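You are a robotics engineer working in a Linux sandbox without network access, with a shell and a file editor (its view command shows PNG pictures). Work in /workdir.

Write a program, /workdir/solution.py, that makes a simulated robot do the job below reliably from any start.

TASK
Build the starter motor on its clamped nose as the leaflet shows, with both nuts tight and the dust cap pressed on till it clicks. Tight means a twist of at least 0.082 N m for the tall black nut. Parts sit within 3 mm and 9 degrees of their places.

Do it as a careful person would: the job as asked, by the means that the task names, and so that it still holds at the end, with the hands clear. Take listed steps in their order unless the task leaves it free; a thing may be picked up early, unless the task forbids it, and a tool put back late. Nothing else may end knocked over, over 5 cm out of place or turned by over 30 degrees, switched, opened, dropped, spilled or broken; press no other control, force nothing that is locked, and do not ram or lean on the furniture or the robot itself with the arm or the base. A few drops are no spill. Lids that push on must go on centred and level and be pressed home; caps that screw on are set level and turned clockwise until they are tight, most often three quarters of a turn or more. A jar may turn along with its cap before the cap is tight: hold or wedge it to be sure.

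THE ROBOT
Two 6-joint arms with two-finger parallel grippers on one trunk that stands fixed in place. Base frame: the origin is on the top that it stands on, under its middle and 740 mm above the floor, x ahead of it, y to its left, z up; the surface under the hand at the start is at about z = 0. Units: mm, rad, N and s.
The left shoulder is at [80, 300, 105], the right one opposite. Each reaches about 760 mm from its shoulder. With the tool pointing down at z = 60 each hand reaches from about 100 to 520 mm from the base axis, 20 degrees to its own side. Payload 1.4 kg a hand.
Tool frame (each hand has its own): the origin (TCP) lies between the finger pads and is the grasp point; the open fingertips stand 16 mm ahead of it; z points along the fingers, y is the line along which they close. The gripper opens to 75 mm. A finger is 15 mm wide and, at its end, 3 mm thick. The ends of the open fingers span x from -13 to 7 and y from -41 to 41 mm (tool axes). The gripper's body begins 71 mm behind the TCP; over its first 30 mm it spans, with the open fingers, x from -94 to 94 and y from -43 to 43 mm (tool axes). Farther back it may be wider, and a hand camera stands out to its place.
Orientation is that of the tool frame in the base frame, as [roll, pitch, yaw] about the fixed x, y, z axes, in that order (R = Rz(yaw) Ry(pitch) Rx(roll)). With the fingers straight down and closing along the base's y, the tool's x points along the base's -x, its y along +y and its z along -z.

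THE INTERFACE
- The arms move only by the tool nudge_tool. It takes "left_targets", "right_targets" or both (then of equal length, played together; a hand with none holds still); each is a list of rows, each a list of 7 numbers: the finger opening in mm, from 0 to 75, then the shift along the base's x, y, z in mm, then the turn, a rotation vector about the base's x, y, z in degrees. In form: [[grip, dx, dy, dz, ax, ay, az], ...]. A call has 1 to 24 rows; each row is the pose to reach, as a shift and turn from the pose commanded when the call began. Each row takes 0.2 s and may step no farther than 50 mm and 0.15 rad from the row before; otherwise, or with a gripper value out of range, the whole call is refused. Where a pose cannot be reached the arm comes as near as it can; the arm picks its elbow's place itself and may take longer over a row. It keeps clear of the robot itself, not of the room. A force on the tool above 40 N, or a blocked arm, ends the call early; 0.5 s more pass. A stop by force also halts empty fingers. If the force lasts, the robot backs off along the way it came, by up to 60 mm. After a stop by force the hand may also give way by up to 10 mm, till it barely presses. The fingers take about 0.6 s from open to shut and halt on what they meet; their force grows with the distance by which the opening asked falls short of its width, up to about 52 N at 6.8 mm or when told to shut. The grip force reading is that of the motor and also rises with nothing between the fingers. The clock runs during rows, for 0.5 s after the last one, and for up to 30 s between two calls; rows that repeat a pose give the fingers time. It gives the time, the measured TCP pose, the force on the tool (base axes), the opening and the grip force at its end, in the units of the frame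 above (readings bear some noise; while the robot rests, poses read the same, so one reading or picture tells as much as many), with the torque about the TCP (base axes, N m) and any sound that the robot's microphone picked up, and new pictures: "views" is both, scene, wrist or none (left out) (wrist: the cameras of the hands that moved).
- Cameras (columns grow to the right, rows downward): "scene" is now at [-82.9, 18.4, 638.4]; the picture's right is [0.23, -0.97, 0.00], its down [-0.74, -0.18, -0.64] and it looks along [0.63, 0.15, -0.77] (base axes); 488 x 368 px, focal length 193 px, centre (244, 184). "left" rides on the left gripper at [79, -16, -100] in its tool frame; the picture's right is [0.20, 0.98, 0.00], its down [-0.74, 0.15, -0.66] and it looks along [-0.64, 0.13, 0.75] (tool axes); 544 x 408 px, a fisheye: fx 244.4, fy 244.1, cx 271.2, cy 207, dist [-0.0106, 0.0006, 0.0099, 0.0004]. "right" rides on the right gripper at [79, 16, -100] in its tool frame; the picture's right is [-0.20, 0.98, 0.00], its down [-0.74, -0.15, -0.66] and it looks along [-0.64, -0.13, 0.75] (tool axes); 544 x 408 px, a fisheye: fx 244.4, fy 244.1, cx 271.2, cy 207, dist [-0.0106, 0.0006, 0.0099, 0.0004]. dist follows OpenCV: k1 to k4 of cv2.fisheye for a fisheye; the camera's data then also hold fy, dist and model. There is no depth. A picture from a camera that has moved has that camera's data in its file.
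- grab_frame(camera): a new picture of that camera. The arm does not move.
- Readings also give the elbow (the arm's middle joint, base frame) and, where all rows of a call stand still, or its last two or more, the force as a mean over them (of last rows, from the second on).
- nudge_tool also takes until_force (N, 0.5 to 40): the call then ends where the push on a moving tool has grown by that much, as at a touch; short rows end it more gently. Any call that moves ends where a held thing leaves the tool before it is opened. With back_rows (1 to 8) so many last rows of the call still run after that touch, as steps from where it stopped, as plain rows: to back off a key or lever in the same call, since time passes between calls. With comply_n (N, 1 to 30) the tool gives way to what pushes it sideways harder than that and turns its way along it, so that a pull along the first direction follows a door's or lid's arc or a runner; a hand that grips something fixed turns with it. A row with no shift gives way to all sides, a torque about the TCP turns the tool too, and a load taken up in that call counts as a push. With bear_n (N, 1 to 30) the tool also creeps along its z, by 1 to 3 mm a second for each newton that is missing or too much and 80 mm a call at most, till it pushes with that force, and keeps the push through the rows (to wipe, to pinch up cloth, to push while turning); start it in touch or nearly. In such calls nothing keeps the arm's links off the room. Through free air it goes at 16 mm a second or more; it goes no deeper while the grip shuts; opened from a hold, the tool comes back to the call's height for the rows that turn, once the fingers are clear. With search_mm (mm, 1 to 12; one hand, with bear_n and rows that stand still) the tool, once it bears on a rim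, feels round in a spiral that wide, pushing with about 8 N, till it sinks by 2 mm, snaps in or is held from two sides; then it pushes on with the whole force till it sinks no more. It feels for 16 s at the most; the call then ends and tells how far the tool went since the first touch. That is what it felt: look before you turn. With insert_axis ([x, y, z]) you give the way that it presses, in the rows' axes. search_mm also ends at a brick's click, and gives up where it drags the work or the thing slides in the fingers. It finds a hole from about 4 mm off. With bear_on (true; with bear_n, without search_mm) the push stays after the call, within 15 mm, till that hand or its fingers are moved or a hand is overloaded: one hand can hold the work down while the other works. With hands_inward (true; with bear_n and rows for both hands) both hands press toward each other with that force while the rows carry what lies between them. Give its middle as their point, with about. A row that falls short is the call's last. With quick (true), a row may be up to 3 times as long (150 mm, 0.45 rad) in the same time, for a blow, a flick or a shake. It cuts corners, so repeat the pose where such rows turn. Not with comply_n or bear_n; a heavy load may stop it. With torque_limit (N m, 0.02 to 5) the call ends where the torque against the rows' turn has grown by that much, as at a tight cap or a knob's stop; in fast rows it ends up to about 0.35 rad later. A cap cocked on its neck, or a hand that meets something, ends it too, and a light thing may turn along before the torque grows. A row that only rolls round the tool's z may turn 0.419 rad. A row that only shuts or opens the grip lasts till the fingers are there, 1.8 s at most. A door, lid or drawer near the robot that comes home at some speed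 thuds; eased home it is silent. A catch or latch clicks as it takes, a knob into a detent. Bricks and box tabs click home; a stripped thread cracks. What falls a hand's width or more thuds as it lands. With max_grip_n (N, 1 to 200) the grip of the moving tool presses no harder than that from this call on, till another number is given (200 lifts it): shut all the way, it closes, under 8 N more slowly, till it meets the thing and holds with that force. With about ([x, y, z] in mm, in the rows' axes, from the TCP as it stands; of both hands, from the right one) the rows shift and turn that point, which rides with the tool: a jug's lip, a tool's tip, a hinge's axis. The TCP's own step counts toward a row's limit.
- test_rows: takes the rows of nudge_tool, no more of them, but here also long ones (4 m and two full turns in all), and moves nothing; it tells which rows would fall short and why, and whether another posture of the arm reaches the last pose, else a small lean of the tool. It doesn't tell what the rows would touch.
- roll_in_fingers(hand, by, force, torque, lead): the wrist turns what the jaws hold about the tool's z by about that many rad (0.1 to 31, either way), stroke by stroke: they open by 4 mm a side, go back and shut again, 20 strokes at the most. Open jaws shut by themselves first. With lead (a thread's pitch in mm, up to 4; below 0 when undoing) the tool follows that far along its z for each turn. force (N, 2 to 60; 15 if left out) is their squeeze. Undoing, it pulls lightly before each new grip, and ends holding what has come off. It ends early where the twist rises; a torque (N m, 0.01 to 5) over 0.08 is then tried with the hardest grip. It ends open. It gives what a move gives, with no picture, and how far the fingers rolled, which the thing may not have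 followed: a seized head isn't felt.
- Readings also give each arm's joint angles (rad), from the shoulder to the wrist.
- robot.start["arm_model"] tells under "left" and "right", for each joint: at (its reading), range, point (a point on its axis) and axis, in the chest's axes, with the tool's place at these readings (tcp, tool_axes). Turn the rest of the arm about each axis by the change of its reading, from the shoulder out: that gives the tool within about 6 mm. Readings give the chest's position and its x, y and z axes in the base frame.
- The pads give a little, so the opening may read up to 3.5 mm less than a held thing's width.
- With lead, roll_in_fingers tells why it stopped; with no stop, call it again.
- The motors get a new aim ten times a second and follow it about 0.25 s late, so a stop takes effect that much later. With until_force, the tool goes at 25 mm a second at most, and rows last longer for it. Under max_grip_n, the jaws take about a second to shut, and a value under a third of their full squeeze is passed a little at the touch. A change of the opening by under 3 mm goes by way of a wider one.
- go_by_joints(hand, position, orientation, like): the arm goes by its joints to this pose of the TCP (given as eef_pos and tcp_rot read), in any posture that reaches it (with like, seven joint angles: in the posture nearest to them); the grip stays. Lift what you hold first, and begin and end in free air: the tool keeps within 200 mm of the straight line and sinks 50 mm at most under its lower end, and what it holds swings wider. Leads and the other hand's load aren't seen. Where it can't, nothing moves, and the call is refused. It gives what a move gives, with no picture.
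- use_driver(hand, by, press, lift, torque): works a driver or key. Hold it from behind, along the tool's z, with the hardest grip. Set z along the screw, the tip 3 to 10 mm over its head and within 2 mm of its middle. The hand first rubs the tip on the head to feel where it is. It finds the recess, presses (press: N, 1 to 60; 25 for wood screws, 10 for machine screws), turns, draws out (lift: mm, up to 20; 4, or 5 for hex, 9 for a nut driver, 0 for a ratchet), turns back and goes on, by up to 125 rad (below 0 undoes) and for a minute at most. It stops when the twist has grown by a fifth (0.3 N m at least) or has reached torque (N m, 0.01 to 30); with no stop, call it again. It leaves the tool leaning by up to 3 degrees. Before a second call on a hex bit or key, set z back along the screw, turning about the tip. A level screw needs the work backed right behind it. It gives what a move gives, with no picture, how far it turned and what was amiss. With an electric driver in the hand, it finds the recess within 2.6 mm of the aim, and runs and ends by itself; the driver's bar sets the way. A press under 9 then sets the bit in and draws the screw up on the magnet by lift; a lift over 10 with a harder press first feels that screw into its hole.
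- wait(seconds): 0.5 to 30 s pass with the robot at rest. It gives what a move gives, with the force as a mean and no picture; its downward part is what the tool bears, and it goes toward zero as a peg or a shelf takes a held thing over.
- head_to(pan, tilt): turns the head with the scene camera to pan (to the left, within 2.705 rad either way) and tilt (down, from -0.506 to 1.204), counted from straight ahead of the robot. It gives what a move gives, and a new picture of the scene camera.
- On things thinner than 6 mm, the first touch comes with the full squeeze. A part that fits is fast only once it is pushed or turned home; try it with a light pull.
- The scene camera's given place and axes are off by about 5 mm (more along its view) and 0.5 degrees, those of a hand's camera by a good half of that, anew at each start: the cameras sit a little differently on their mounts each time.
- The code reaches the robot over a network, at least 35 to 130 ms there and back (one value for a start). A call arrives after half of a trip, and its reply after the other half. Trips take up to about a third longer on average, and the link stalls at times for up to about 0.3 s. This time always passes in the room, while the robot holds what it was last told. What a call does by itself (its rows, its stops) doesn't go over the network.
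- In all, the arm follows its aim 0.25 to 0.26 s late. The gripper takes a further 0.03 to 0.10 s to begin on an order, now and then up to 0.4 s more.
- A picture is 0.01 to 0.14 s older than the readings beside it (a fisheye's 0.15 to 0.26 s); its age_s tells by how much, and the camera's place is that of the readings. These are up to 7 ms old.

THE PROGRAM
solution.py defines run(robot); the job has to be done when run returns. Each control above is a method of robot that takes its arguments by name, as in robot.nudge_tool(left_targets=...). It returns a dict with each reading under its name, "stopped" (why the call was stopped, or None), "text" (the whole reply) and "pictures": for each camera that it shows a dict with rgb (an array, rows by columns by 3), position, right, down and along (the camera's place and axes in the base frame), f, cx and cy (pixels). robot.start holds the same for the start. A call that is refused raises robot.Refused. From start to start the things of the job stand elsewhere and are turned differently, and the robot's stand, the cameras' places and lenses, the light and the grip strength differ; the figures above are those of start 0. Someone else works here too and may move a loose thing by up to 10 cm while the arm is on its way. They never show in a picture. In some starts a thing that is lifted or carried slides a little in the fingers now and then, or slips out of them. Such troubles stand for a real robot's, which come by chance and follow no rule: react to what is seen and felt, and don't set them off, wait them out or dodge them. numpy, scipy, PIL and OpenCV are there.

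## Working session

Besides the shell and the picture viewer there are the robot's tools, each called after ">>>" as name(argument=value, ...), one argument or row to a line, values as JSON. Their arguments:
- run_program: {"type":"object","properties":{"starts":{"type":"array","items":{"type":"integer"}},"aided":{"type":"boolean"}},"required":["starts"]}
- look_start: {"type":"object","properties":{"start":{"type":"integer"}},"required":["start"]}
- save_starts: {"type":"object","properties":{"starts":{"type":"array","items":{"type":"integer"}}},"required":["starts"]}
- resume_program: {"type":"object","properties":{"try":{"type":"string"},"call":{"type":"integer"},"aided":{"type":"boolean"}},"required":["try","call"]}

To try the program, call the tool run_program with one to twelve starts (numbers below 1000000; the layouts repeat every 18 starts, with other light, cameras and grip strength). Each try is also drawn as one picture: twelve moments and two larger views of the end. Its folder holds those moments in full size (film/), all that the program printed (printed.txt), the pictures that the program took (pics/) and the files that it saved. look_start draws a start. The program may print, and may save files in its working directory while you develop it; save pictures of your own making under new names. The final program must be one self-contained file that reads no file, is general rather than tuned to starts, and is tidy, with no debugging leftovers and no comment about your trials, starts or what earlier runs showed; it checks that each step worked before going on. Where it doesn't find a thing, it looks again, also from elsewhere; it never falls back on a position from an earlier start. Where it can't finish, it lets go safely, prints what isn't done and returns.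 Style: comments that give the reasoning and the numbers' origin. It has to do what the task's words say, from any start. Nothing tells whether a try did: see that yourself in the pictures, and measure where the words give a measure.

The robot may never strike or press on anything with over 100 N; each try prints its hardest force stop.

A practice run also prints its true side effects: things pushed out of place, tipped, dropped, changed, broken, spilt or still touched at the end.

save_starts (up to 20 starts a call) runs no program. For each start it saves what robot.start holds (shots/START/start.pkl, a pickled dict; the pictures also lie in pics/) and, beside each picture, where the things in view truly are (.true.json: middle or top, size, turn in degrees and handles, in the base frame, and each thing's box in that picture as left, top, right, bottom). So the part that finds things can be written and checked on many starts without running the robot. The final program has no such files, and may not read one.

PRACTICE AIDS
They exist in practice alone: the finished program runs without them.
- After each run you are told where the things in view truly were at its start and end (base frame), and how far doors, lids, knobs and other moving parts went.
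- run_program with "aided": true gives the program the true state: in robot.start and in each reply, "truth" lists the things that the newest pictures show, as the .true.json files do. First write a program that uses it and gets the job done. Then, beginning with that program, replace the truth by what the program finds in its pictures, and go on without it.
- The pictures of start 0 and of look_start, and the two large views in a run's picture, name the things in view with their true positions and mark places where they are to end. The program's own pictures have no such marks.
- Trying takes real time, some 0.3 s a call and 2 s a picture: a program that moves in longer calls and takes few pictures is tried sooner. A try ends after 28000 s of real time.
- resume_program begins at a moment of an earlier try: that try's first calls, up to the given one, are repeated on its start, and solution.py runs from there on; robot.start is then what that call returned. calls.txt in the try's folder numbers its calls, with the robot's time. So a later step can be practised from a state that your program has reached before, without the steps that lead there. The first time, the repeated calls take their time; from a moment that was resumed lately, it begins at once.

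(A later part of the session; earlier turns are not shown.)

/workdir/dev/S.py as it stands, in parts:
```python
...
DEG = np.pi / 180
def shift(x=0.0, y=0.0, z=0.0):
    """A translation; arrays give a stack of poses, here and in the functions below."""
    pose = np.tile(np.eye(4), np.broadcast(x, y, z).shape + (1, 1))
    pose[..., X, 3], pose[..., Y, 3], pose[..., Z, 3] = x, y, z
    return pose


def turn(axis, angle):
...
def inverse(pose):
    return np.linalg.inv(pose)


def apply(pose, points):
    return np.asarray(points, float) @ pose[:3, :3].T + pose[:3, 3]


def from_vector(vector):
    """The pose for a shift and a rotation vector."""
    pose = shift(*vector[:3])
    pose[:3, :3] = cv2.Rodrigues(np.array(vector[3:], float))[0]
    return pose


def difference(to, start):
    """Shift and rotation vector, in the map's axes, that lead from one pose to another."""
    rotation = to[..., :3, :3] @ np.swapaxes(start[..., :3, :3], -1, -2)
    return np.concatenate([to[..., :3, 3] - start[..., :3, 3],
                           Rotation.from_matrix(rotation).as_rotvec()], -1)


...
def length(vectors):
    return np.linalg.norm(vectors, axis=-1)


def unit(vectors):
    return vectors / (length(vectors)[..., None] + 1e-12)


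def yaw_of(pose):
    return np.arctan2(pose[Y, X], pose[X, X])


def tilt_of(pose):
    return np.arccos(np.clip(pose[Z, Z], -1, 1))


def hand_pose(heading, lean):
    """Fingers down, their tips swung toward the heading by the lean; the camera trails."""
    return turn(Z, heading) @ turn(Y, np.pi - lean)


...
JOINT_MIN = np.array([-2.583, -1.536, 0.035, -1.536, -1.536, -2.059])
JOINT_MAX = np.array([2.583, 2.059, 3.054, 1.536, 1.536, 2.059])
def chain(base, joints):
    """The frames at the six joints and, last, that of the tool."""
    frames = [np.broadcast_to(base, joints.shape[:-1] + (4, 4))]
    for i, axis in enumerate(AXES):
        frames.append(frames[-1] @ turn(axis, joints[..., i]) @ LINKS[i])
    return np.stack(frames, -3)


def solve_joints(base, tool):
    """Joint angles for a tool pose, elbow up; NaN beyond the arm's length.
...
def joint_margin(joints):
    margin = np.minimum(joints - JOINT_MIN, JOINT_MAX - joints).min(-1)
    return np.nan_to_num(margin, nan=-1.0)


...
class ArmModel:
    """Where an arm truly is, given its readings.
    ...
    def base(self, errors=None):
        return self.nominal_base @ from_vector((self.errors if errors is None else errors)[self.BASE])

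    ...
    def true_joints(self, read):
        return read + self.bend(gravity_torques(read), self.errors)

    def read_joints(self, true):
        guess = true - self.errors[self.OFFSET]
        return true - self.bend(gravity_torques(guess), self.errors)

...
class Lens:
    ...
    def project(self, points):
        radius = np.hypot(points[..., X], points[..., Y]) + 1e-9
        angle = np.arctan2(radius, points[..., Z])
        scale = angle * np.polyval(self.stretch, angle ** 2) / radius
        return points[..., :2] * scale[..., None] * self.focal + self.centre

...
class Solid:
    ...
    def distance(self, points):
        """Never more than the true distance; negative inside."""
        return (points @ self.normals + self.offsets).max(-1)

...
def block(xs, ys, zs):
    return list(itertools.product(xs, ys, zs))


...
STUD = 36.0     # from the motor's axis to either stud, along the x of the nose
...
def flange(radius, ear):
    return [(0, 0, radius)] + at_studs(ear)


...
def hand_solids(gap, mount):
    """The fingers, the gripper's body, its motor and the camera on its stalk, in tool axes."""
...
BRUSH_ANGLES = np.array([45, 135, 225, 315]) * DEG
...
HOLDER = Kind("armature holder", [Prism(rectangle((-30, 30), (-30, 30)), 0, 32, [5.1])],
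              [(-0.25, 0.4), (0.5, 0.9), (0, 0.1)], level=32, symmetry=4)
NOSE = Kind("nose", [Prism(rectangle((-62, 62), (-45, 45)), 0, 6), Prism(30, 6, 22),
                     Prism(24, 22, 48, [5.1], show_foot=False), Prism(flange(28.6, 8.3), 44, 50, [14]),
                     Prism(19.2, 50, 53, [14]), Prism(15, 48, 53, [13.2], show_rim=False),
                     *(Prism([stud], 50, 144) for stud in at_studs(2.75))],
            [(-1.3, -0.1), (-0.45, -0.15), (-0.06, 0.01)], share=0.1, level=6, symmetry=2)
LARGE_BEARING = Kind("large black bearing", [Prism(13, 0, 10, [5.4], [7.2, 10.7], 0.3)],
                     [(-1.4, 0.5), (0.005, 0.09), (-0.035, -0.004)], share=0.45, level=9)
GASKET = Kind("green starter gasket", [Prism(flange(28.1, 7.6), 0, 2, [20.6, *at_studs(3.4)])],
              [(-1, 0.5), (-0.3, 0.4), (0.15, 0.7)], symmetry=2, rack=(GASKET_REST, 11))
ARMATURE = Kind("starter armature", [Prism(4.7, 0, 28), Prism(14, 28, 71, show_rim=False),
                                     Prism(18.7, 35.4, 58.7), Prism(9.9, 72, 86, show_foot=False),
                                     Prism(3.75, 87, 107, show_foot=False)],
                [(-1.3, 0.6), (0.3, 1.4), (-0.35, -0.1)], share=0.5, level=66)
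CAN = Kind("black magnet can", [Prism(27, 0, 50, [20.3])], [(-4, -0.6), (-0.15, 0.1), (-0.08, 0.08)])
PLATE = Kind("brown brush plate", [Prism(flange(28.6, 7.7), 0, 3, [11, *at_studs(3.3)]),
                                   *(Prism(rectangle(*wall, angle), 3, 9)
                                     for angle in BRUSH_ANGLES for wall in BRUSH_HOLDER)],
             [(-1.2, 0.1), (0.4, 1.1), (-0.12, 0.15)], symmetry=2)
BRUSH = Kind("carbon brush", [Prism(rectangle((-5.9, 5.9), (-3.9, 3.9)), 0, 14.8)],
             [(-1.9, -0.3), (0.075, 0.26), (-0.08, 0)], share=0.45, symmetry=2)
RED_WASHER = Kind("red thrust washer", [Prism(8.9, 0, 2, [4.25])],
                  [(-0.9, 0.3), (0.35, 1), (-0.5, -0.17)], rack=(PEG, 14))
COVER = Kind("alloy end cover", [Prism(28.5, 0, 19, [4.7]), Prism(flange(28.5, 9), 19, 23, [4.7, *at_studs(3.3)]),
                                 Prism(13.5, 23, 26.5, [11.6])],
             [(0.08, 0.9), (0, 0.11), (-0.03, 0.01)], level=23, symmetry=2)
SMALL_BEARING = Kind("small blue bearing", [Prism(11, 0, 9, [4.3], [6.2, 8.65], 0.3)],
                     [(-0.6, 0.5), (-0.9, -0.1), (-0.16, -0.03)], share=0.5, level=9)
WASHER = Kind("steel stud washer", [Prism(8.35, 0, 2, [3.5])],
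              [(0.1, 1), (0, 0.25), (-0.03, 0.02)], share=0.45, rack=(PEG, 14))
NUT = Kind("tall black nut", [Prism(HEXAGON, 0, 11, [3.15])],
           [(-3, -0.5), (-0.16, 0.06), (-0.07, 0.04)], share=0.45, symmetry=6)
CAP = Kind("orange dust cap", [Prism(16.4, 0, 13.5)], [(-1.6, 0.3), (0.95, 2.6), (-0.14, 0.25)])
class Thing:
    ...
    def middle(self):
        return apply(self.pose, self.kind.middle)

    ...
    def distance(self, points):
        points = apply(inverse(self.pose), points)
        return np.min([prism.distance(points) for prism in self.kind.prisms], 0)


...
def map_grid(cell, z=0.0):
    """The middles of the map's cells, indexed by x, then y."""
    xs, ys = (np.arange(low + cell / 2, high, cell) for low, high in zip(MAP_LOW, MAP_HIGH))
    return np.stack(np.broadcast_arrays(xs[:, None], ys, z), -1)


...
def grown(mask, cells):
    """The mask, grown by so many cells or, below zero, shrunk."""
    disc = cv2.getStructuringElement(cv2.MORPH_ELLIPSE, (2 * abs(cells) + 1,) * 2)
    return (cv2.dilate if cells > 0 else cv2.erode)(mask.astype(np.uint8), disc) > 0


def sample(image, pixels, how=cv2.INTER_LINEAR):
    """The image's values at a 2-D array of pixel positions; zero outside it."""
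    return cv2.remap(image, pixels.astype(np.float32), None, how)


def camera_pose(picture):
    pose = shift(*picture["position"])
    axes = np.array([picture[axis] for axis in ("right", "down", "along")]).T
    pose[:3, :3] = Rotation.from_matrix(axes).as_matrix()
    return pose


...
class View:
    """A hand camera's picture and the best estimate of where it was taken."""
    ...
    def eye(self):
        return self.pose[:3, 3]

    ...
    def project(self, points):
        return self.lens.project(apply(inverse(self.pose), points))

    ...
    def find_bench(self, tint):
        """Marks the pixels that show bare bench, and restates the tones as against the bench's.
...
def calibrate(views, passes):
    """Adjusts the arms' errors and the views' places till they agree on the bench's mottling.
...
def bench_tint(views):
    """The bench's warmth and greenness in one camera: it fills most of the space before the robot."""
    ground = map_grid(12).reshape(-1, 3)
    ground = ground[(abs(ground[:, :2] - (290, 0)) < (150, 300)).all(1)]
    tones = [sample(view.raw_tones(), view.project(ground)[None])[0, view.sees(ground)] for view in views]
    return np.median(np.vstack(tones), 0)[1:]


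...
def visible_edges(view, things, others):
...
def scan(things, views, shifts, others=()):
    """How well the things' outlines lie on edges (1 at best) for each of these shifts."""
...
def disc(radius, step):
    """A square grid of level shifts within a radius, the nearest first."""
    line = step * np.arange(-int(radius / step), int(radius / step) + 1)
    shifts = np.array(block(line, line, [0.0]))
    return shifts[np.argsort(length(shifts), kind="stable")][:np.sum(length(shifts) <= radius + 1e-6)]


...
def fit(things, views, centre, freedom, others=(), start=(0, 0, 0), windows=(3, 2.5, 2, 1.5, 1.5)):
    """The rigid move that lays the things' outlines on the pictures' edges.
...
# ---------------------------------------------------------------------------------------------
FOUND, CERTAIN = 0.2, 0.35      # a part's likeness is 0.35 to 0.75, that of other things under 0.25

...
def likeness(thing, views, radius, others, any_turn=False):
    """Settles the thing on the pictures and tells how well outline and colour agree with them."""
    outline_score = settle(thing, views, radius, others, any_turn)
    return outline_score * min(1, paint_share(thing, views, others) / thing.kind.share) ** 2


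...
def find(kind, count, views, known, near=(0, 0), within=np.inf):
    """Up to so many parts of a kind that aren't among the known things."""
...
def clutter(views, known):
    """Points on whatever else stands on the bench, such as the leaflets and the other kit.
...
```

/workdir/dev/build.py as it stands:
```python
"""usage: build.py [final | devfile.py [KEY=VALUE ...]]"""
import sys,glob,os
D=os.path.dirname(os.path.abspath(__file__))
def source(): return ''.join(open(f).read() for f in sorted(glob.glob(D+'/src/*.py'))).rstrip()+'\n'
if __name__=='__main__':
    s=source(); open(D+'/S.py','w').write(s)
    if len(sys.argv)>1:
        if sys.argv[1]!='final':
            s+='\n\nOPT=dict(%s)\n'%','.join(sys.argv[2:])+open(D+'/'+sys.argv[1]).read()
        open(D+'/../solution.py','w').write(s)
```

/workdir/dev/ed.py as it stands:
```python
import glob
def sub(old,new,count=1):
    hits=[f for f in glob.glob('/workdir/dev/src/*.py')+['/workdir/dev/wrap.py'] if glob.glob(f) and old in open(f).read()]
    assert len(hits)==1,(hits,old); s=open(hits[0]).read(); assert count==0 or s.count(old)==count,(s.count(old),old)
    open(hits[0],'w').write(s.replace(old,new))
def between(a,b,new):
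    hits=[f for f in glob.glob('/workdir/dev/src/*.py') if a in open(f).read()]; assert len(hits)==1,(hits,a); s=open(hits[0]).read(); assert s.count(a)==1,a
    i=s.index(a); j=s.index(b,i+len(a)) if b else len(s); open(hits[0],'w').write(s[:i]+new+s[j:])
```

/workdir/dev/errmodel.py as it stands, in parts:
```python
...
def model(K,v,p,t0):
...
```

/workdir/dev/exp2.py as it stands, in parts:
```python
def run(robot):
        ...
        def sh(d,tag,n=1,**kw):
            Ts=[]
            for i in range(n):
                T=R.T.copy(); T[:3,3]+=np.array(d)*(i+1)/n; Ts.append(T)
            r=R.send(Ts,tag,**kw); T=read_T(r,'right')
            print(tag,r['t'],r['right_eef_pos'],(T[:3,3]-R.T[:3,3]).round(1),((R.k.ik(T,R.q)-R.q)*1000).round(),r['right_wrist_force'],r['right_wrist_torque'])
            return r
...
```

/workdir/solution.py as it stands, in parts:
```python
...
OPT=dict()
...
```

```bash
cd /workdir/dev; cat > src/g_arm.py <<'E'
# ---------------------------------------------------------------------------------------------
# Moving an arm
# ---------------------------------------------------------------------------------------------
PARK = np.array([0.3, -0.75, 1.75, 1.3, 0, 0])      # the left arm, folded back over its own side
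JOINT_RESERVE = 0.05    # the commands lie up to 0.02 rad from the readings and must stay in range


class Trouble(Exception):
    """A step went wrong; another try may work."""


class Arm:
    """Every move is commanded as the way from the present reading to the goal. So it doesn't
    matter where a stop left the command, and a repeated move makes good what friction held back."""

    def __init__(self, robot, side):
        self.robot, self.side, self.reply = robot, side, robot.start
        self.model = ArmModel(side, inverse(self.read_pose) @ camera_pose(robot.start["pictures"][side]))
        self.mirror = np.ones(6) if side == "left" else np.array([-1, 1, 1, 1, -1, -1])
        self.grip = 75.0                # the opening last asked for
        self.held = None                # the thing in the fingers, in tool axes
        self.correction = np.eye(4)     # what the last picture of the motor added to the model
        self.tint = None

    def reading(self, name):
        return self.reply[f"{self.side}_{name}"]

    @property
    def gap(self):
        return self.reading("finger_gap")

    @property
    def read_pose(self):
        roll, pitch, yaw = self.reading("tcp_rot")
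        return shift(*self.reading("eef_pos")) @ turn(Z, yaw) @ turn(Y, pitch) @ turn(X, roll)

    @property
    def joints(self):
        return self.model.true_joints(solve_joints(self.model.nominal_base, self.read_pose))

    @property
    def pose(self):
        return self.correction @ chain(self.model.base(), self.joints)[6]

    @property
    def load(self):
        """The held thing in the map's frame."""
        return Thing(self.held.kind, self.pose @ self.held.pose)

    def solve(self, pose):
        return solve_joints(self.model.base(), pose)

    def look(self):
        view = View(self.robot.grab_frame(camera=self.side)["pictures"][self.side], self.model, self.gap)
        view.pose = self.correction @ view.pose
        if self.tint is not None:
            view.find_bench(self.tint)
        return view

    def send(self, steps, **options):
        """Runs rows (shift and rotation vector from the present command); tells why they stopped."""
        done = np.eye(4)
        for first in range(0, len(steps), 24):
            aims = np.array([from_vector(step) for step in steps[first:first + 24]])
            rows = np.insert(difference(aims, done) / np.repeat([1, DEG], 3), 0, self.grip, 1)
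            self.reply = self.robot.nudge_tool(**{f"{self.side}_targets": rows.tolist()}, **options)
            done = aims[-1]
            if self.reply["stopped"]:
                return self.reply["stopped"]
            if "out of reach" in self.reply["text"]:
                raise Trouble(f"the {self.side} arm fell short")
        return None

    def steps_to(self, true_joints):
        if np.isnan(true_joints).any():
            raise Trouble(f"a place is beyond the {self.side} arm")
        read = np.array([self.model.read_joints(joints) for joints in true_joints])
        return difference(chain(self.model.nominal_base, read)[:, 6], self.read_pose)

    def step_to(self, pose):
        return self.steps_to([self.solve(inverse(self.correction) @ pose)])[0]

    def slide(self, *poses, speed=60, **options):
        """Goes through the poses in straight lines and comes to rest; tells why it stopped early."""
        steps = [np.zeros(6)]
        for goal in map(self.step_to, poses):
            way = goal - steps[-1]
            count = 1 + int(max(length(way[:3]) / (0.2 * speed), length(way[3:]) / 0.08))
            steps += list(np.linspace(steps[-1], goal, count + 1)[1:])
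        return self.send(steps[1:] + steps[-1:] * 2, **options)

    def set_grip(self, opening, **options):
        self.grip = float(np.clip(opening, 0, 75))
        self.send(np.zeros((2, 6)), **options)

    def clearance(self, joints, points, gap, held=None):
        """How near the hand, what it holds and the forearm come to the points, at each posture.
        All but the fingers count as 5 mm larger, and keep off the bench too."""
        solids = hand_solids(gap, self.model.nominal_mount)
        body = np.vstack([solid.corners for solid in solids[2:]])
        result = []
        for frames in chain(self.model.base(), joints):
            tool = frames[6]
            near = points[length(points - apply(tool, [0, 0, -110])) < 260]
            local = apply(inverse(tool), near)
            distances = [solid.distance(local) - 5 * (i > 1) for i, solid in enumerate(solids)]
            distances.append(apply(tool, body)[:, Z] - 5)
            if held:
                distances.append(held.distance(local))
            for end, start in frames[[[2, 3], [3, 4]], :3, 3]:      # links, some 45 mm in radius
                along = ((near - start) @ (end - start) / length(end - start) ** 2).clip(0, 1)
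                distances.append(length(near - start - np.outer(along, end - start)) - 50)
            result.append(np.concatenate(distances).min())
        return np.array(result)

    def raised(self, joints, height):
        """The posture with the tool at least that high. Where the wrist's range ends, it leans."""
        pose = chain(self.model.base(), joints)[6]
        lifted = self.solve(shift(z=max(0, height - pose[Z, 3])) @ pose)
        if np.isnan(lifted).any():
            return joints - (0, max(0, height - pose[Z, 3]) / 500, 0, 0, 0, 0)
        return lifted.clip(JOINT_MIN + JOINT_RESERVE, JOINT_MAX - JOINT_RESERVE)

    def path(self, corners):
        """Postures from corner to corner, each within a row's reach of the one before."""
        path = []
        for start, end in zip(corners, corners[1:]):
            tools = chain(self.model.base(), np.linspace(start, end, 21))[:, 6]
            steps = difference(tools[1:], tools[:-1])
            rows = 20 * max(length(steps[:, :3]).max() / 36, length(steps[:, 3:]).max() / 0.13)
            path += list(np.linspace(start, end, 1 + int(np.ceil(rows - 1e-3)))[1:])
        return np.array(path + corners[-1:] * 2)

    def travel(self, goal, points):
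        """Goes to a posture by the lowest way that keeps well clear of the points."""
        self.correction = np.eye(4)
        start = self.joints
        ends = chain(self.model.base(), np.array([start, goal]))[:, 6, :3, 3]
        best = (-np.inf,)
        for drawn_in, height in itertools.product((False, True), (0, 90, 140, 190, 230, 280)):
            corners = [start, self.raised(start, height), self.raised(goal, height), goal]
            if drawn_in:
                corners[2:2] = [np.r_[joints[0], (joints[1:4] + PARK[1:4]) / 2, joints[4:]]
                                for joints in corners[1:3]]
            path = self.path(corners)
            probes = np.vstack([path, (path + np.vstack([start, path[:-1]])) / 2])
            tools = chain(self.model.base(), probes)[:, 6]
            bulk = np.vstack([[0, 0, 16], *([self.held.skin] if self.held else [])])
            room = np.minimum(self.clearance(probes, points, max(self.grip, self.gap), self.held),
                              (tools[:, Z, :3] @ bulk.T).min(1) + tools[:, Z, 3])
            # The arm cuts corners by up to 15 mm at speed, but begins and ends exactly.
            spare = (room - np.minimum(20, length(tools[:, None, :3, 3] - ends).min(1) / 4)).min()
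            if spare > best[0]:
                best = spare, path
            if spare > 0:
                break
        stopped = self.send(self.steps_to(best[1]))
        if stopped:
            raise Trouble(f"the {self.side} arm was stopped on its way: {stopped}")


E
cat > src/h_plan.py <<'E'
# ---------------------------------------------------------------------------------------------
# The leaflet's steps, and how to hold each part
# ---------------------------------------------------------------------------------------------
HOVER = 30      # from this high over its grasp the hand looks at a part
APPROACH = 12   # from this high over the first thing that a part can meet it looks at the motor


class Step:
    """One part and its place.

    seat:    its pose on the nose
    entries: how high over the seat it is when it has to slip onto or into something
    width:   its width between the fingers, and hold: how high up it they take it
    leans:   the hand's leans that suit it, the best first
    let_go:  how high over the seat it is let go, where the hand can't follow it down"""

    def __init__(self, kind, seat, entries, width, hold, leans=(25, 32, 18, 40, 10), let_go=0.0):
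        self.kind, self.seat, self.entries, self.width, self.hold = kind, seat, entries, width, hold
        self.leans, self.let_go = leans, let_go
        self.opening = min(75, width + 12)
        self.releasing = width + 4

    def grasp(self, lean, heading):
        """The tool's pose on the part. Thin parts sit at the very ends of the pads."""
        pad = (0, 0, 12) if self.kind.height > 12 else (2.3, 0, 14.3)
        return shift(z=self.hold) @ hand_pose(heading, lean) @ shift(*-np.array(pad))

    def grasps(self, leans):
        """Each grasp with what speaks against it. The fingers keep off the ears of a flange."""
        headings = (0, 15, -15, 28, -28) if self.kind.radius > STUD else (0,)
        return [(0.15 * rank + abs(heading) / 100, self.grasp(lean * DEG, heading * DEG))
                for rank, lean in enumerate(leans) for heading in headings]


# The heights follow from the parts' sizes: the studs end at 144, the armature's shaft at 137,
# its commutator at 116 and the brush holders at 111.
STEPS = [
    Step(LARGE_BEARING, shift(z=48), [5], 26, 8.2, leans=(40, 46, 33)),
    Step(GASKET, shift(z=50), [94], 56.2, 1, let_go=30),
    Step(ARMATURE, shift(z=30), [28], 19.8, 80),
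    Step(CAN, shift(z=52), [85, 49, 36.7, 1], 54, 42),
    Step(PLATE, shift(z=102), [42, 14], 57.2, 2),
    *(Step(BRUSH, turn(Z, angle) @ shift(16.9, 0, 105), [11, 6], 7.8, 13, leans=(18, 25, 10, 32, 3))
      for angle in BRUSH_ANGLES),
    Step(RED_WASHER, shift(z=117), [20], 17.8, 1, let_go=8),
    Step(COVER, shift(z=105), [20, 12], 57, 13),
    Step(SMALL_BEARING, shift(z=128), [9, 3.5], 22, 7),
    *(Step(WASHER, shift(x, 0, 128), [16], 16.7, 1, let_go=7) for x in (STUD, -STUD)),
    *(Step(NUT, shift(x, 0, 130), [14], 12, 7.5) for x in (STUD, -STUD)),
    Step(CAP, shift(z=128), [9, 3.5], 32.8, 9),
]


def equals(kind, pose):
    """All the poses in which the part looks as it does in this one."""
    count = kind.symmetry or 24
    return pose @ turn(Z, np.arange(count) * 2 * np.pi / count)


def on_bench(tools):
    """The tool poses, raised where the fingertips would be in the bench."""
    lowest = tools[:, Z, 3] + 16 * tools[:, Z, Z] - 6 * abs(tools[:, Z, X])
    return shift(z=np.maximum(0, -lowest)) @ tools


def easiest(arm, tools, rise, points, gap):
    """Which of the tool poses the arm can best come down to from so much higher, and its cost."""
    low, high = arm.solve(tools), arm.solve(shift(z=rise) @ tools)
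    margin = np.minimum(joint_margin(low), joint_margin(high)) - JOINT_RESERVE
    costs = 0.02 / (margin + 0.01) + 0.2 * low[:, 4] ** 2 + 0.1 * low[:, 5] ** 2
    costs[(margin < 0) | (abs(tools[:, Z, Y]) > 0.1)] = np.inf      # the fingers close level
    best = np.inf, None
    for i in np.argsort(costs):
        if costs[i] >= best[0]:
            break
        room = arm.clearance(np.array([low[i], high[i]]), points, gap).min()
        cost = costs[i] + 4 / (min(room, 10) + 1) - 4 / 11
        if room > 0 and cost < best[0]:
            best = cost, tools[i]
    return best


class Plan:
    """The best way for one of the arms to bring a thing to a seat; its cost is infinite if none."""

    def __init__(self, arms, step, thing, seat, points):
        self.cost = np.inf
        # A part that has fallen over is taken with the hand leaning back, and so turned upright.
        leans = step.leans if tilt_of(thing.pose) < 0.8 else (50, 57, 44)
        for arm, (cost, grasp) in itertools.product(arms, step.grasps(leans)):
            if cost < self.cost:
                picking, pick = easiest(arm, on_bench(equals(step.kind, thing.pose) @ grasp),
                                        HOVER, points, step.opening)
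                cost += picking
            if cost < self.cost:
                placing, place = easiest(arm, on_bench(equals(step.kind, seat @ shift(z=step.let_go)) @ grasp),
                                         step.entries[0] + APPROACH - step.let_go, points, step.releasing)
                cost += placing
            if cost < self.cost:
                self.cost, self.arm, self.pick, self.place = cost, arm, pick, place


E
python - <<'E'
from ed import *
between("        filled &= free < 0.12 * seen","    return np.vstack(points[1:])",'''        filled &= grown(grown(free < 0.12 * seen, 1), -1)
        points.append(map_grid(cell, z)[filled & ~grown(filled, -1)])
''')
E
cat > t.py <<'E'
from dv import *
ORDER=[(HOLDER,1),(CAN,1),(ARMATURE,1),(GASKET,1),(PLATE,1),(COVER,1),(CAP,1),(RED_WASHER,1),(SMALL_BEARING,1),(BRUSH,4),(NUT,2),(LARGE_BEARING,1),(WASHER,2)]
import os
class R: pass
for s in map(int,sys.argv[1:]):
    M,V,tr=pickle.load(open(f'../tmp/S{s}.pkl','rb'))
    if not os.path.exists(f'../tmp/K{s}.pkl'):
        known=find(NOSE,1,V,[])
        for k,n in ORDER: known+=find(k,n,V,known,known[0].middle,560)
        known+=[Thing(t.kind.rack[0],t.pose@shift(z=-t.kind.rack[1])) for t in known if t.kind.rack]
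        pickle.dump(([(t.kind.name,t.pose) for t in known],clutter(V,known)),open(f'../tmp/K{s}.pkl','wb'))
    K,P=pickle.load(open(f'../tmp/K{s}.pkl','rb')); K=[Thing(BY[n],p) for n,p in K]
    r=R(); r.start=pickle.load(open(f'../runs/006_start{s}/log.pkl','rb'))[0]; arms=[Arm(r,x) for x in M]
    for a in arms: a.model=M[a.side]
    o=[]; t0=time.time()
    for st in STEPS:
        seat=K[0].pose@st.seat; c=[t for t in K if t.kind is st.kind and t.pose[2,3]<25]
        pl=[(Plan(arms,st,t,seat,np.vstack([P]+[u.skin for u in K if u is not t])),t) for t in c]
        if pl:
            p,t=min(pl,key=lambda x:x[0].cost); K.remove(t)
            o.append(st.kind.name.split()[-1][:3]+(':%s%.1f/%.0f'%(p.arm.side[0],p.cost,180-tilt_of(p.place)/DEG) if p.cost<99 else ':XX%s'%t.middle[:2].round()))
        K.append(Thing(st.kind,seat))
    print(s,len(P),round(time.time()-t0),*o)
E
export OMP_NUM_THREADS=1; python t.py 0 1 2 3 4 5 > ../tmp/o1 & sleep 2; python t.py 6 7 8 9 10 11 > ../tmp/o2; wait; cat ../tmp/o1 ../tmp/o2
```

```text
0 11949 4 bea:r3.0/40 gas:l1.8/18 arm:l0.5/32 can:l0.3/25 pla:r0.8/25 bru:l1.5/25 bru:r1.5/25 bru:XX[ 542. -153.] bru:r1.8/18 was:l0.7/25 cov:r0.4/25 bea:r1.8/32 was:l0.5/25 was:l0.5/25 nut:l0.7/25 nut:r0.6/25 cap:r0.4/25
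1 13737 5 bea:l3.1/40 gas:XX[172. 249.] arm:l0.1/25 can:l0.3/25 pla:r0.6/25 bru:l1.7/25 bru:r1.6/18 bru:l1.5/10 bru:XX[   4. -152.] was:r0.7/25 cov:l0.4/25 bea:r1.8/25 was:l0.5/25 was:l0.6/25 nut:r0.7/25 nut:r0.9/25 cap:l0.4/25
2 15639 5 bea:r3.2/40 gas:l1.6/10 arm:l0.3/25 can:r0.7/40 pla:l1.1/25 bru:l1.5/25 bru:l2.1/18 bru:XX[186. 295.] bru:r3.0/32 was:l0.8/25 cov:l0.5/25 bea:l2.2/40 was:l0.5/25 was:l0.6/25 nut:l0.8/32 nut:r0.8/32 cap:l0.4/25
3 12626 4 bea:r3.2/46 gas:XX[223. 287.] arm:l0.2/25 can:r0.3/25 pla:l0.7/25 bru:l1.5/25 bru:r1.5/25 bru:l2.8/32 bru:r1.5/18 was:r0.7/25 cov:l0.5/25 bea:r2.1/40 was:r0.5/25 was:r0.6/25 nut:r1.1/32 nut:XX[501. 122.] cap:l0.4/25
4 12950 5 bea:l3.0/40 gas:l2.0/18 arm:r0.2/25 can:l0.2/25 pla:l0.8/25 bru:l1.5/25 bru:r1.6/18 bru:l1.9/18 bru:r2.3/25 was:l0.7/25 cov:l0.5/32 bea:l1.7/25 was:l0.5/25 was:l0.6/32 nut:l0.6/25 nut:r0.8/25 cap:r0.4/25
5 12975 4 bea:l3.0/40 gas:l2.1/18 arm:r0.2/25 can:r0.5/32 pla:l0.7/25 bru:l1.6/18 bru:r1.5/25 bru:l1.6/18 bru:r1.4/18 was:l0.7/25 cov:r0.5/25 bea:l1.8/25 was:l0.5/25 was:l0.5/25 nut:l0.6/25 nut:r0.6/25 cap:l0.4/25
6 13545 4 bea:r3.1/40 gas:l2.0/18 arm:r0.2/25 can:l0.2/25 pla:r0.8/25 bru:XX[ 401. -246.] bru:r1.8/18 bru:XX[488.  65.] bru:XX[357. 104.] was:r0.7/25 cov:r0.4/25 bea:r1.8/32 was:l0.5/25 was:l0.5/25 nut:l0.6/25 nut:l1.1/40 cap:r0.4/25
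7 13179 4 bea:r3.0/40 gas:l2.1/18 arm:l0.5/25 can:l0.2/25 pla:l1.1/25 bru:l1.6/18 bru:r1.8/18 bru:XX[408.  25.] bru:XX[ 604. -223.] was:l0.7/25 cov:r0.6/25 was:l0.5/25 was:l0.6/32 nut:l0.7/25 nut:r0.8/25 cap:l1.0/40
8 16039 4 bea:XX[210. 482.] gas:l1.5/10 arm:l0.1/25 can:l0.7/25 pla:l5.5/40 bru:l1.7/25 bru:l1.8/18 bru:XX[281. 378.] bru:XX[469. 299.] was:l0.7/25 cov:l1.5/18 bea:l1.7/32 was:l0.5/25 was:l0.6/25 nut:l0.6/25 nut:l0.6/25 cap:l0.4/25
9 13333 4 bea:r3.0/40 gas:r3.4/18 can:l0.2/25 pla:XX[488.  -5.] bru:l1.5/25 bru:r1.5/25 bru:l2.2/25 bru:r5.8/32 was:r0.8/25 cov:r0.4/25 bea:r1.8/32 was:r0.6/25 was:r0.6/25 nut:l0.6/25 nut:r0.8/25 cap:r0.4/25
10 13141 5 bea:XX[499. 149.] gas:r3.4/18 arm:l0.2/25 can:l0.2/25 pla:r0.8/25 bru:l1.6/25 bru:r1.5/25 bru:XX[ 507. -262.] bru:r1.6/18 was:r0.8/25 cov:l0.9/25 bea:r2.0/40 was:r0.5/25 was:r0.6/25 nut:l0.6/25 nut:l0.6/25 cap:r0.5/25
11 12817 4 bea:r3.0/40 gas:l1.8/18 arm:l0.2/25 can:l0.3/25 pla:l0.8/25 bru:l1.5/25 bru:r1.6/25 bru:l1.4/18 bru:r1.6/18 was:r0.7/25 cov:l0.6/25 bea:l1.8/32 was:l0.5/25 was:l0.6/25 nut:r0.7/25 nut:XX[ 611. -245.] cap:r0.4/25
```

```bash
cd /workdir/dev; cat > src/i_job.py <<'E'
# ---------------------------------------------------------------------------------------------
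# The job
# ---------------------------------------------------------------------------------------------
# Postures of the left arm whose pictures cover its side of the bench twice over, with every
# joint varied so that its error shows. The hand stays above the studs and short of the leaflets.
SURVEY = np.array([
    [0.1, -0.2, 1.65, 1.35, 0.1, -0.1], [0.85, -0.3, 1.95, 1.4, 0.7, -0.7], [0.85, 0, 1.7, 1.35, 0.5, -1.85],
    [0.5, 0.05, 1.75, 1.3, 0.7, -1.7], [0.25, -0.05, 1.6, 1.4, 0.05, -1.6], [-0.4, -0.15, 1.7, 1.3, 0.15, -1.7],
    [-0.65, -0.15, 1.6, 1.35, -0.05, -1.7], [-0.95, -0.35, 1.95, 1.15, 0.25, -1.6],
    [-0.8, -0.5, 2.15, 0.65, 0.75, -1.0], [-0.95, 0.2, 1.3, 1.4, -0.1, 1.65], [-0.85, -0.3, 2.05, 1.4, -0.65, 1.7],
    [-0.25, -0.05, 1.45, 1.35, -0.05, 1.4], [-0.1, -0.2, 1.95, 1.4, -0.6, 1.4]])


class Job:
    def __init__(self, robot):
        self.robot = robot
        self.arms = [Arm(robot, side) for side in ("left", "right")]
        self.motor = []     # the nose and what is on it
        self.loose = []     # the parts on the bench
        self.racks = []
        self.clutter = np.zeros((0, 3))

    def obstacles(self, but=None):
        return np.vstack([self.clutter, *(thing.skin for thing in self.motor + self.loose + self.racks
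                                          if thing is not but)])

    def park(self, arm):
        if abs(arm.joints - PARK * arm.mirror).max() > 0.1:
            arm.travel(PARK * arm.mirror, self.obstacles())

    def go(self, arm, joints):
        """Only one arm is out at a time."""
        for other in self.arms:
            if other is not arm:
                self.park(other)
        arm.travel(joints, self.obstacles())

    def survey(self):
        views = [View(self.robot.start["pictures"][arm.side], arm.model, arm.gap) for arm in self.arms]
        for arm in self.arms:
            for joints in SURVEY * arm.mirror:
                self.go(arm, joints)
                views.append(arm.look())
            own = [view for view in views if view.model is arm.model]
            arm.tint = bench_tint(own)
            for view in own:
                view.find_bench(arm.tint)
        calibrate(views, [(3, 60, 5), (3, 24, 3), (1.5, 9, 1), (1.5, 4, 0.6)])
        self.motor = find(NOSE, 1, views, [])
        self.racks = find(HOLDER, 1, views, self.motor)
        kinds = [step.kind for step in STEPS]
        for kind in sorted(set(kinds), key=lambda kind: -kind.size):
            self.loose += find(kind, kinds.count(kind), views, self.motor + self.racks + self.loose,
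                               self.motor[0].middle, 560)
        self.racks += [Thing(thing.kind.rack[0], thing.pose @ shift(z=-thing.kind.rack[1]))
                       for thing in self.loose if thing.kind.rack and thing.pose[Z, 3] > 10]
        self.clutter = clutter(views, self.motor + self.racks + self.loose)

    def neighbours(self, thing):
        return [other for other in self.motor + self.loose + self.racks
                if other is not thing and length(other.middle - thing.middle) < 3 * other.kind.size + 20]

    def pick(self, step, thing, plan):
        arm = plan.arm
        grasp = inverse(thing.pose) @ plan.pick
        arm.grip = step.opening
        self.go(arm, arm.solve(shift(z=HOVER) @ plan.pick))
        if likeness(thing, [arm.look()], 5, self.neighbours(thing)) < FOUND:
            raise Trouble(f"the {thing.kind.name} isn't where it was")
        goal = thing.pose @ grasp
        arm.slide(shift(z=4) @ goal)
        if apply(goal, block((-6, 6), [0], [16]))[:, Z].min() < 1.5:
            arm.slide(shift(z=-5) @ goal, until_force=3)
            arm.slide(shift(z=1) @ arm.pose)
        else:
            arm.slide(goal)
        arm.set_grip(step.width - 10)
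        arm.held = Thing(thing.kind, inverse(arm.pose) @ thing.pose)
        self.loose.remove(thing)
        arm.slide(shift(z=HOVER) @ goal)
        self.check_grip(arm, step)
        # The jaws have centred it.
        arm.held.pose = shift(y=-arm.held.middle[Y]) @ arm.held.pose
        self.sight_load(arm, arm.look(), [1.5, 1.5, 0.7, 0.01, 0.02, 0.05])

    def check_grip(self, arm, step):
        if arm.gap < step.width - 4.5:      # the pads give by up to 3.5 mm
            arm.held = None
            raise Trouble(f"the {step.kind.name} isn't in the fingers")

    def sight_load(self, arm, view, doubt):
        """Measures how the part sits in the fingers. The doubt is ahead, across and up."""
        load = Thing(arm.held.kind, view.tool @ arm.held.pose)
        axes = turn(Z, yaw_of(view.tool))[:3, :3]
        freedom = np.kron(np.eye(2), axes) * doubt * (1, 1, 1, 1, 1, bool(load.kind.symmetry))
        shifts = disc(2 * doubt[X], 0.4)
        start = shifts[scan([load], [view], shifts, self.motor).argmax()]
        load.pose = fit([load], [view], apply(view.tool, [0, 0, 13]), freedom, self.motor, start) @ load.pose
        arm.held.pose = inverse(view.tool) @ load.pose

    def sight_motor(self, arm, view, focus):
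        """Corrects the view's place, and the arm's, by where the motor shows."""
        loads = [Thing(arm.held.kind, view.tool @ arm.held.pose)] if arm.held else []
        shifts = disc(3, 0.5)
        start = shifts[scan(self.motor, [view], shifts, loads).argmax()]
        move = fit(self.motor, [view], focus, np.diag([1.5, 1.5, 1, 0.003, 0.003, 0.006]), loads, start)
        view.pose = inverse(move) @ view.pose
        arm.correction = view.tool @ inverse(arm.pose) @ arm.correction

    def insert(self, step, plan):
        arm, seat = plan.arm, self.motor[0].pose @ step.seat

        def offset():
            return inverse(seat) @ arm.load.pose

        def goal(height):
            yaw = yaw_of(offset())
            if step.kind.symmetry:
                period = 2 * np.pi / step.kind.symmetry
                yaw = period * round(yaw / period)
            return seat @ shift(z=height) @ turn(Z, yaw) @ inverse(arm.held.pose)

        def sight():
            self.check_grip(arm, step)
            view = arm.look()
            self.sight_motor(arm, view, arm.load.pose[:3, 3])
            self.sight_load(arm, view, [0.3, 0.3, 0.3, 0.003, 0.005, 0.005])

        self.go(arm, arm.solve(shift(z=step.entries[0] + APPROACH - step.let_go) @ plan.place))
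        sight()
        arm.slide(goal(step.entries[0] + 4))
        sight()
        entry = step.entries[0]
        for _ in range(8):
            arm.slide(goal(entry + 3))
            arm.slide(goal(step.let_go or -3), until_force=3)
            sight()
            height = offset()[Z, 3]
            if height < step.let_go + 2:
                break
            entry = min(step.entries, key=lambda entry: abs(entry - height))
        else:
            raise Trouble(f"the {step.kind.name} won't go in")
        arm.set_grip(step.releasing)
        arm.held = None
        self.motor.append(Thing(step.kind, seat))
        arm.slide(shift(z=15) @ arm.pose)
        self.sight_motor(arm, arm.look(), seat[:3, 3])

    def do(self, step):
        seat = self.motor[0].pose @ step.seat
        plan, thing = min(((Plan(self.arms, step, thing, seat, self.obstacles(thing)), thing)
                           for thing in self.loose if thing.kind is step.kind), key=lambda pair: pair[0].cost)
        self.pick(step, thing, plan)
        self.insert(step, plan)


def run(robot):
    job = Job(robot)
    job.survey()
    for step in STEPS:
        job.do(step)
E
cat > wrap.py <<'E'
# ---- dev wrapper: logging, overlays, state pickles ----
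import pickle,time,os,io,traceback,sys
np.set_printoptions(suppress=True,linewidth=200,precision=1,floatmode='fixed')
KINDS={v.name:v for v in list(globals().values()) if isinstance(v,Kind)}
class Proxy:
    def __init__(s,r): s.r=r; s.start=r.start; s.Refused=r.Refused; s.n=0; s.t=0; s.truth=None
    def __getattr__(s,k):
        f=getattr(s.r,k)
        def g(**kw):
            s.n+=1; o=f(**kw); s.t=o.get('t',s.t); s.truth=o.get('truth',s.truth); return o
        return g
def log(*a): print(f'[{R.n} {R.t:.0f}]',*a,file=LOGF,flush=True)
class Pk(pickle.Pickler):
    def persistent_id(s,o):
        if o is R: return 'robot'
        if isinstance(o,Kind): return 'K'+o.name
        if isinstance(o,Step) and o in STEPS: return 'S%d'%STEPS.index(o)
        if isinstance(o,type) and globals().get(o.__name__) is o and o.__module__==__name__: return 'C'+o.__name__
class Un(pickle.Unpickler):
    def persistent_load(s,i): return R if i=='robot' else KINDS[i[1:]] if i[0]=='K' else STEPS[int(i[1:])] if i[0]=='S' else globals()[i[1:]]
def save(name,o):
    with open(name,'wb') as f: Pk(f).dump(o)
def crop(v,tgt,half,px=300,things=(),others=(),gamma=.7,text='',second=()):
    d=np.asarray(tgt,float)-v.eye; D=length(d); z=d/D; x=unit(np.cross(z,[0,0,1.])); y=np.cross(z,x)
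    a=(np.arange(px)-(px-1)/2)*2*half/px
    o=sample(v.rgb,v.project(np.asarray(tgt)+a[None,:,None]*x+a[:,None,None]*y),cv2.INTER_CUBIC)
    o=np.ascontiguousarray((255*(o[...,::-1]/255.)**gamma).astype(np.uint8))
    for A,B,c in((things,[*others,*second],(0,255,0)),(second,[*others,*things],(255,0,255))):
      if A:
        Q=visible_edges(v,A,B)[0]-v.eye
        for q in np.stack([Q@x,Q@y],-1)/(Q@z)[...,None]*D*px/2/half+(px-1)/2: cv2.circle(o,tuple((q*8).astype(int).tolist()),5,c,-1,cv2.LINE_8,3)
    cv2.putText(o,text,(2,12),0,.42,(0,255,255),1)
    return o
def after(cls,name,fn,before=None):
    f=getattr(cls,name,None)
    if f is None: return
    def g(*a,**k):
        b=before(*a,**k) if before else None
        r=f(*a,**k)
        try: fn(r,b,*a,**k)
        except Exception: log(traceback.format_exc())
        return r
    setattr(cls,name,g)
def v6(T): d=difference(T,np.eye(4)); d[3:]/=DEG; return d
CUR={}
def off(job,arm):
    st=CUR.get('step')
    if not arm.held or st is None: return ''
    seat=job.seat(st) if hasattr(job,'seat') else job.motor[0].pose@st.seat
    L=arm.load.pose; H=turn(Z,yaw_of(arm.pose)+np.pi)[:3,:3]; p=2*np.pi/(st.kind.symmetry or 1e9); d=(L[:3,3]-seat[:3,3])@H
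    if length(d[:2])>30: return ''
    return 'off %s tilt %s yaw %.1f'%(d,(L[:3,2]@H)[:2]/DEG,((yaw_of(inverse(seat)@L)+p/2)%p-p/2)/DEG)
def snap(job,arm,view,tgt,half):
    L=[Thing(arm.held.kind,view.tool@arm.held.pose)] if arm.held else []
    cv2.imwrite(f'dbg/{R.n:04d}.png',crop(view,tgt,half,300,L,(),text=f'{R.n}',second=job.motor if length(tgt[:2]-job.motor[0].middle[:2])<80 else ()))
    save(f'dbg/{R.n:04d}.pkl',dict(side=arm.side,pose=view.pose,read=view.read,lens=view.lens,gap=view.gap,model=arm.model,tint=arm.tint,held=arm.held,motor=job.motor,step=CUR.get('step')))
def hooks():
    def snd(r,b,arm,steps,**k):
        if CUR.get('step') is None: return
        extra=[f'{x}:{arm.reply[x]}' for x in arm.reply if x not in ('t','text','pictures','stopped','truth') and not x.startswith(('left_','right_','chest','head')) and 'allow a turn' not in x]
        e=np.array(steps[-1]); log(' ',arm.side[0],len(steps),'d',e[:3],'%.0f'%(length(e[3:])/DEG),k or '','gap %.1f/%.0f'%(arm.gap,arm.reading('grasp_force')),'F',np.array(arm.reading('wrist_force')),off(JOB,arm),(r or '')[:70],*extra)
    after(Arm,'send',snd)
    def sl(r,b,job,arm,view,*a,**k):
        L=Thing(arm.held.kind,view.tool@arm.held.pose); H=turn(Z,yaw_of(arm.pose)+np.pi)[:3,:3]; d=difference(L.pose,view.tool@b)
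        log('   load',d[:3]@H,d[3:]@H/DEG,'score %.2f'%scan([L],[view],np.zeros((1,3)),job.motor)[0],off(job,arm))
        snap(job,arm,view,L.middle,L.kind.size+12)
    after(Job,'sight_load',sl,lambda job,arm,*a,**k:arm.held.pose.copy())
    def sm(r,b,job,arm,view,focus,*a,**k):
        H=turn(Z,yaw_of(arm.pose)+np.pi)[:3,:3]; d=difference(view.tool,b); L=[Thing(arm.held.kind,view.tool@arm.held.pose)] if arm.held else []
        log('   motor',d[:3]@H,d[3:]@H/DEG,'score %.2f'%scan(job.motor,[view],np.zeros((1,3)),L)[0])
        if not arm.held: snap(job,arm,view,np.array(focus),45)
    after(Job,'sight_motor',sm,lambda job,arm,view,*a,**k:view.tool)
    lk=likeness
    def lk2(thing,views,*a,**k):
        p=thing.pose.copy(); s=lk(thing,views,*a,**k)
        if len(views)==1 and CUR.get('step'):
            d=difference(thing.pose,p); log('   like',thing.kind.name,thing.middle,d[:3],'%.0f score %.2f'%(d[5]/DEG,s)); cv2.imwrite(f'dbg/{R.n:04d}.png',crop(views[0],thing.middle,thing.kind.size+12,300,[thing],text=f'{R.n}'))
        return s
    globals()['likeness']=lk2
    def start_step(job,step,*a):
        i=STEPS.index(step); CUR['step']=step; save(f'state{i}.pkl',(R.n,job)); log('STEP',i,step.kind.name,'cpu %.0f'%time.process_time())
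        if i>=OPT.get('stop',99): raise SystemExit
    after(Job,'do',lambda *a:None,start_step)
run_final=run
def run(robot):
    global R,LOGF,JOB
    R=Proxy(robot); LOGF=open('log.txt','w'); os.makedirs('dbg',exist_ok=True); hooks()
    init=Job.__init__
    def init2(s,r):
        global JOB
        JOB=s; init(s,r)
    Job.__init__=init2
    try:
        if 'resume' in OPT:
            folder,i=OPT['resume']; R.n,JOB=Un(open(f'/workdir/runs/{folder}/state{i}.pkl','rb')).load()
            if 'exp' in OPT: exec(open('/workdir/dev/'+OPT['exp']).read(),globals())
            else:
                for step in STEPS[i:]: JOB.do(step)
        else: run_final(R)
    except SystemExit: pass
    except Exception: log(traceback.format_exc()); print(traceback.format_exc()[-600:])
    log('END cpu %.0f'%time.process_time())
E
python build.py wrap.py stop=5
```

```text
(no output)
```

>>> run_program(
  starts=[0],
)

```text
start 0: the program ran to its end; ended at 163 s after 109 calls; force stops 0; side effects: sm gasket is still touched; picture: runs/007_start0/film.png
truly, at the start (base frame, mm): large black bearing middle [139.0, 47.0, 5.0], turned 107.0 degrees; green starter gasket middle [299.0, 285.0, 12.0], turned -53.0 degrees; starter armature middle [449.0, 260.0, 54.0], turned -116.0 degrees; black magnet can middle [179.0, 196.0, 25.0], turned -141.0 degrees; brown brush plate middle [285.0, 155.0, 5.0], turned -111.0 degrees; carbon brush middle [530.0, -155.0, 8.0], turned -92.0 degrees; carbon brush middle [506.0, -309.0, 8.0], turned -94.0 degrees; alloy end cover middle [383.0, -115.0, 14.0], turned 37.0 degrees; small blue bearing middle [459.0, -254.0, 5.0], turned 140.0 degrees; steel stud washer middle [258.0, -92.0, 15.0], turned -62.0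 degrees; steel stud washer middle [278.0, -131.0, 15.0], turned -62.0 degrees; tall black nut middle [404.0, 111.0, 6.0], turned -113.0 degrees; tall black nut middle [594.0, -311.0, 6.0], turned -128.0 degrees; orange dust cap middle [303.0, -259.0, 7.0], turned -56.0 degrees; armature holder middle [378.0, 185.0, 16.0], turned -90.0 degrees; gasket rest middle [299.0, 285.0, 6.0], turned -53.0 degrees
truly, at the end (base frame, mm): large black bearing middle [348.0, 30.0, 53.0], turned 32.0 degrees; green starter gasket middle [348.0, 29.0, 147.0], turned -90.0 degrees; starter armature middle [449.0, 260.0, 54.0], turned -116.0 degrees; black magnet can middle [179.0, 196.0, 25.0], turned -141.0 degrees; brown brush plate middle [285.0, 155.0, 5.0], turned -111.0 degrees; carbon brush middle [530.0, -155.0, 8.0], turned -92.0 degrees; carbon brush middle [506.0, -309.0, 8.0], turned -94.0 degrees; carbon brush middle [201.0, 100.0, 8.0], turned -52.0 degrees; carbon brush middle [512.0, -218.0, 8.0], turned 7.0 degrees; red thrust washer middle [237.0, -53.0, 15.0], turned -62.0 degrees; alloy end cover middle [383.0, -115.0, 14.0], turned 37.0 degrees; small blue bearing middle [459.0, -254.0, 5.0], turned 140.0 degrees; steel stud washer middle [258.0, -92.0, 15.0], turned -62.0 degrees; steel stud washer middle [278.0, -131.0, 15.0], turned -62.0 degrees; tall black nut middle [404.0, 111.0, 6.0], turned -113.0 degrees; tall black nut middle [594.0, -311.0, 6.0], turned -128.0 degrees
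Traceback (most recent call last):
  File "solution.py", line 1432, in run
    else: run_final(R)
          ~~~~~~~~~^^^
  File "solution.py", line 1330, in run
    job.do(step)
    ~~~~~~^^^^^^
  File "solution.py", line 1372, in g
    r=f(*a,**k)
  File "solution.py", line 1323, in do
    self.insert(step, plan)
    ~~~~~~~~~~~^^^^^^^^^^^^
  File "solution.py", line 1311, in insert
    raise Trouble(f"the {step.kind.name} won't go in")
<run_path>.Trouble: the green starter gasket won't go in
```

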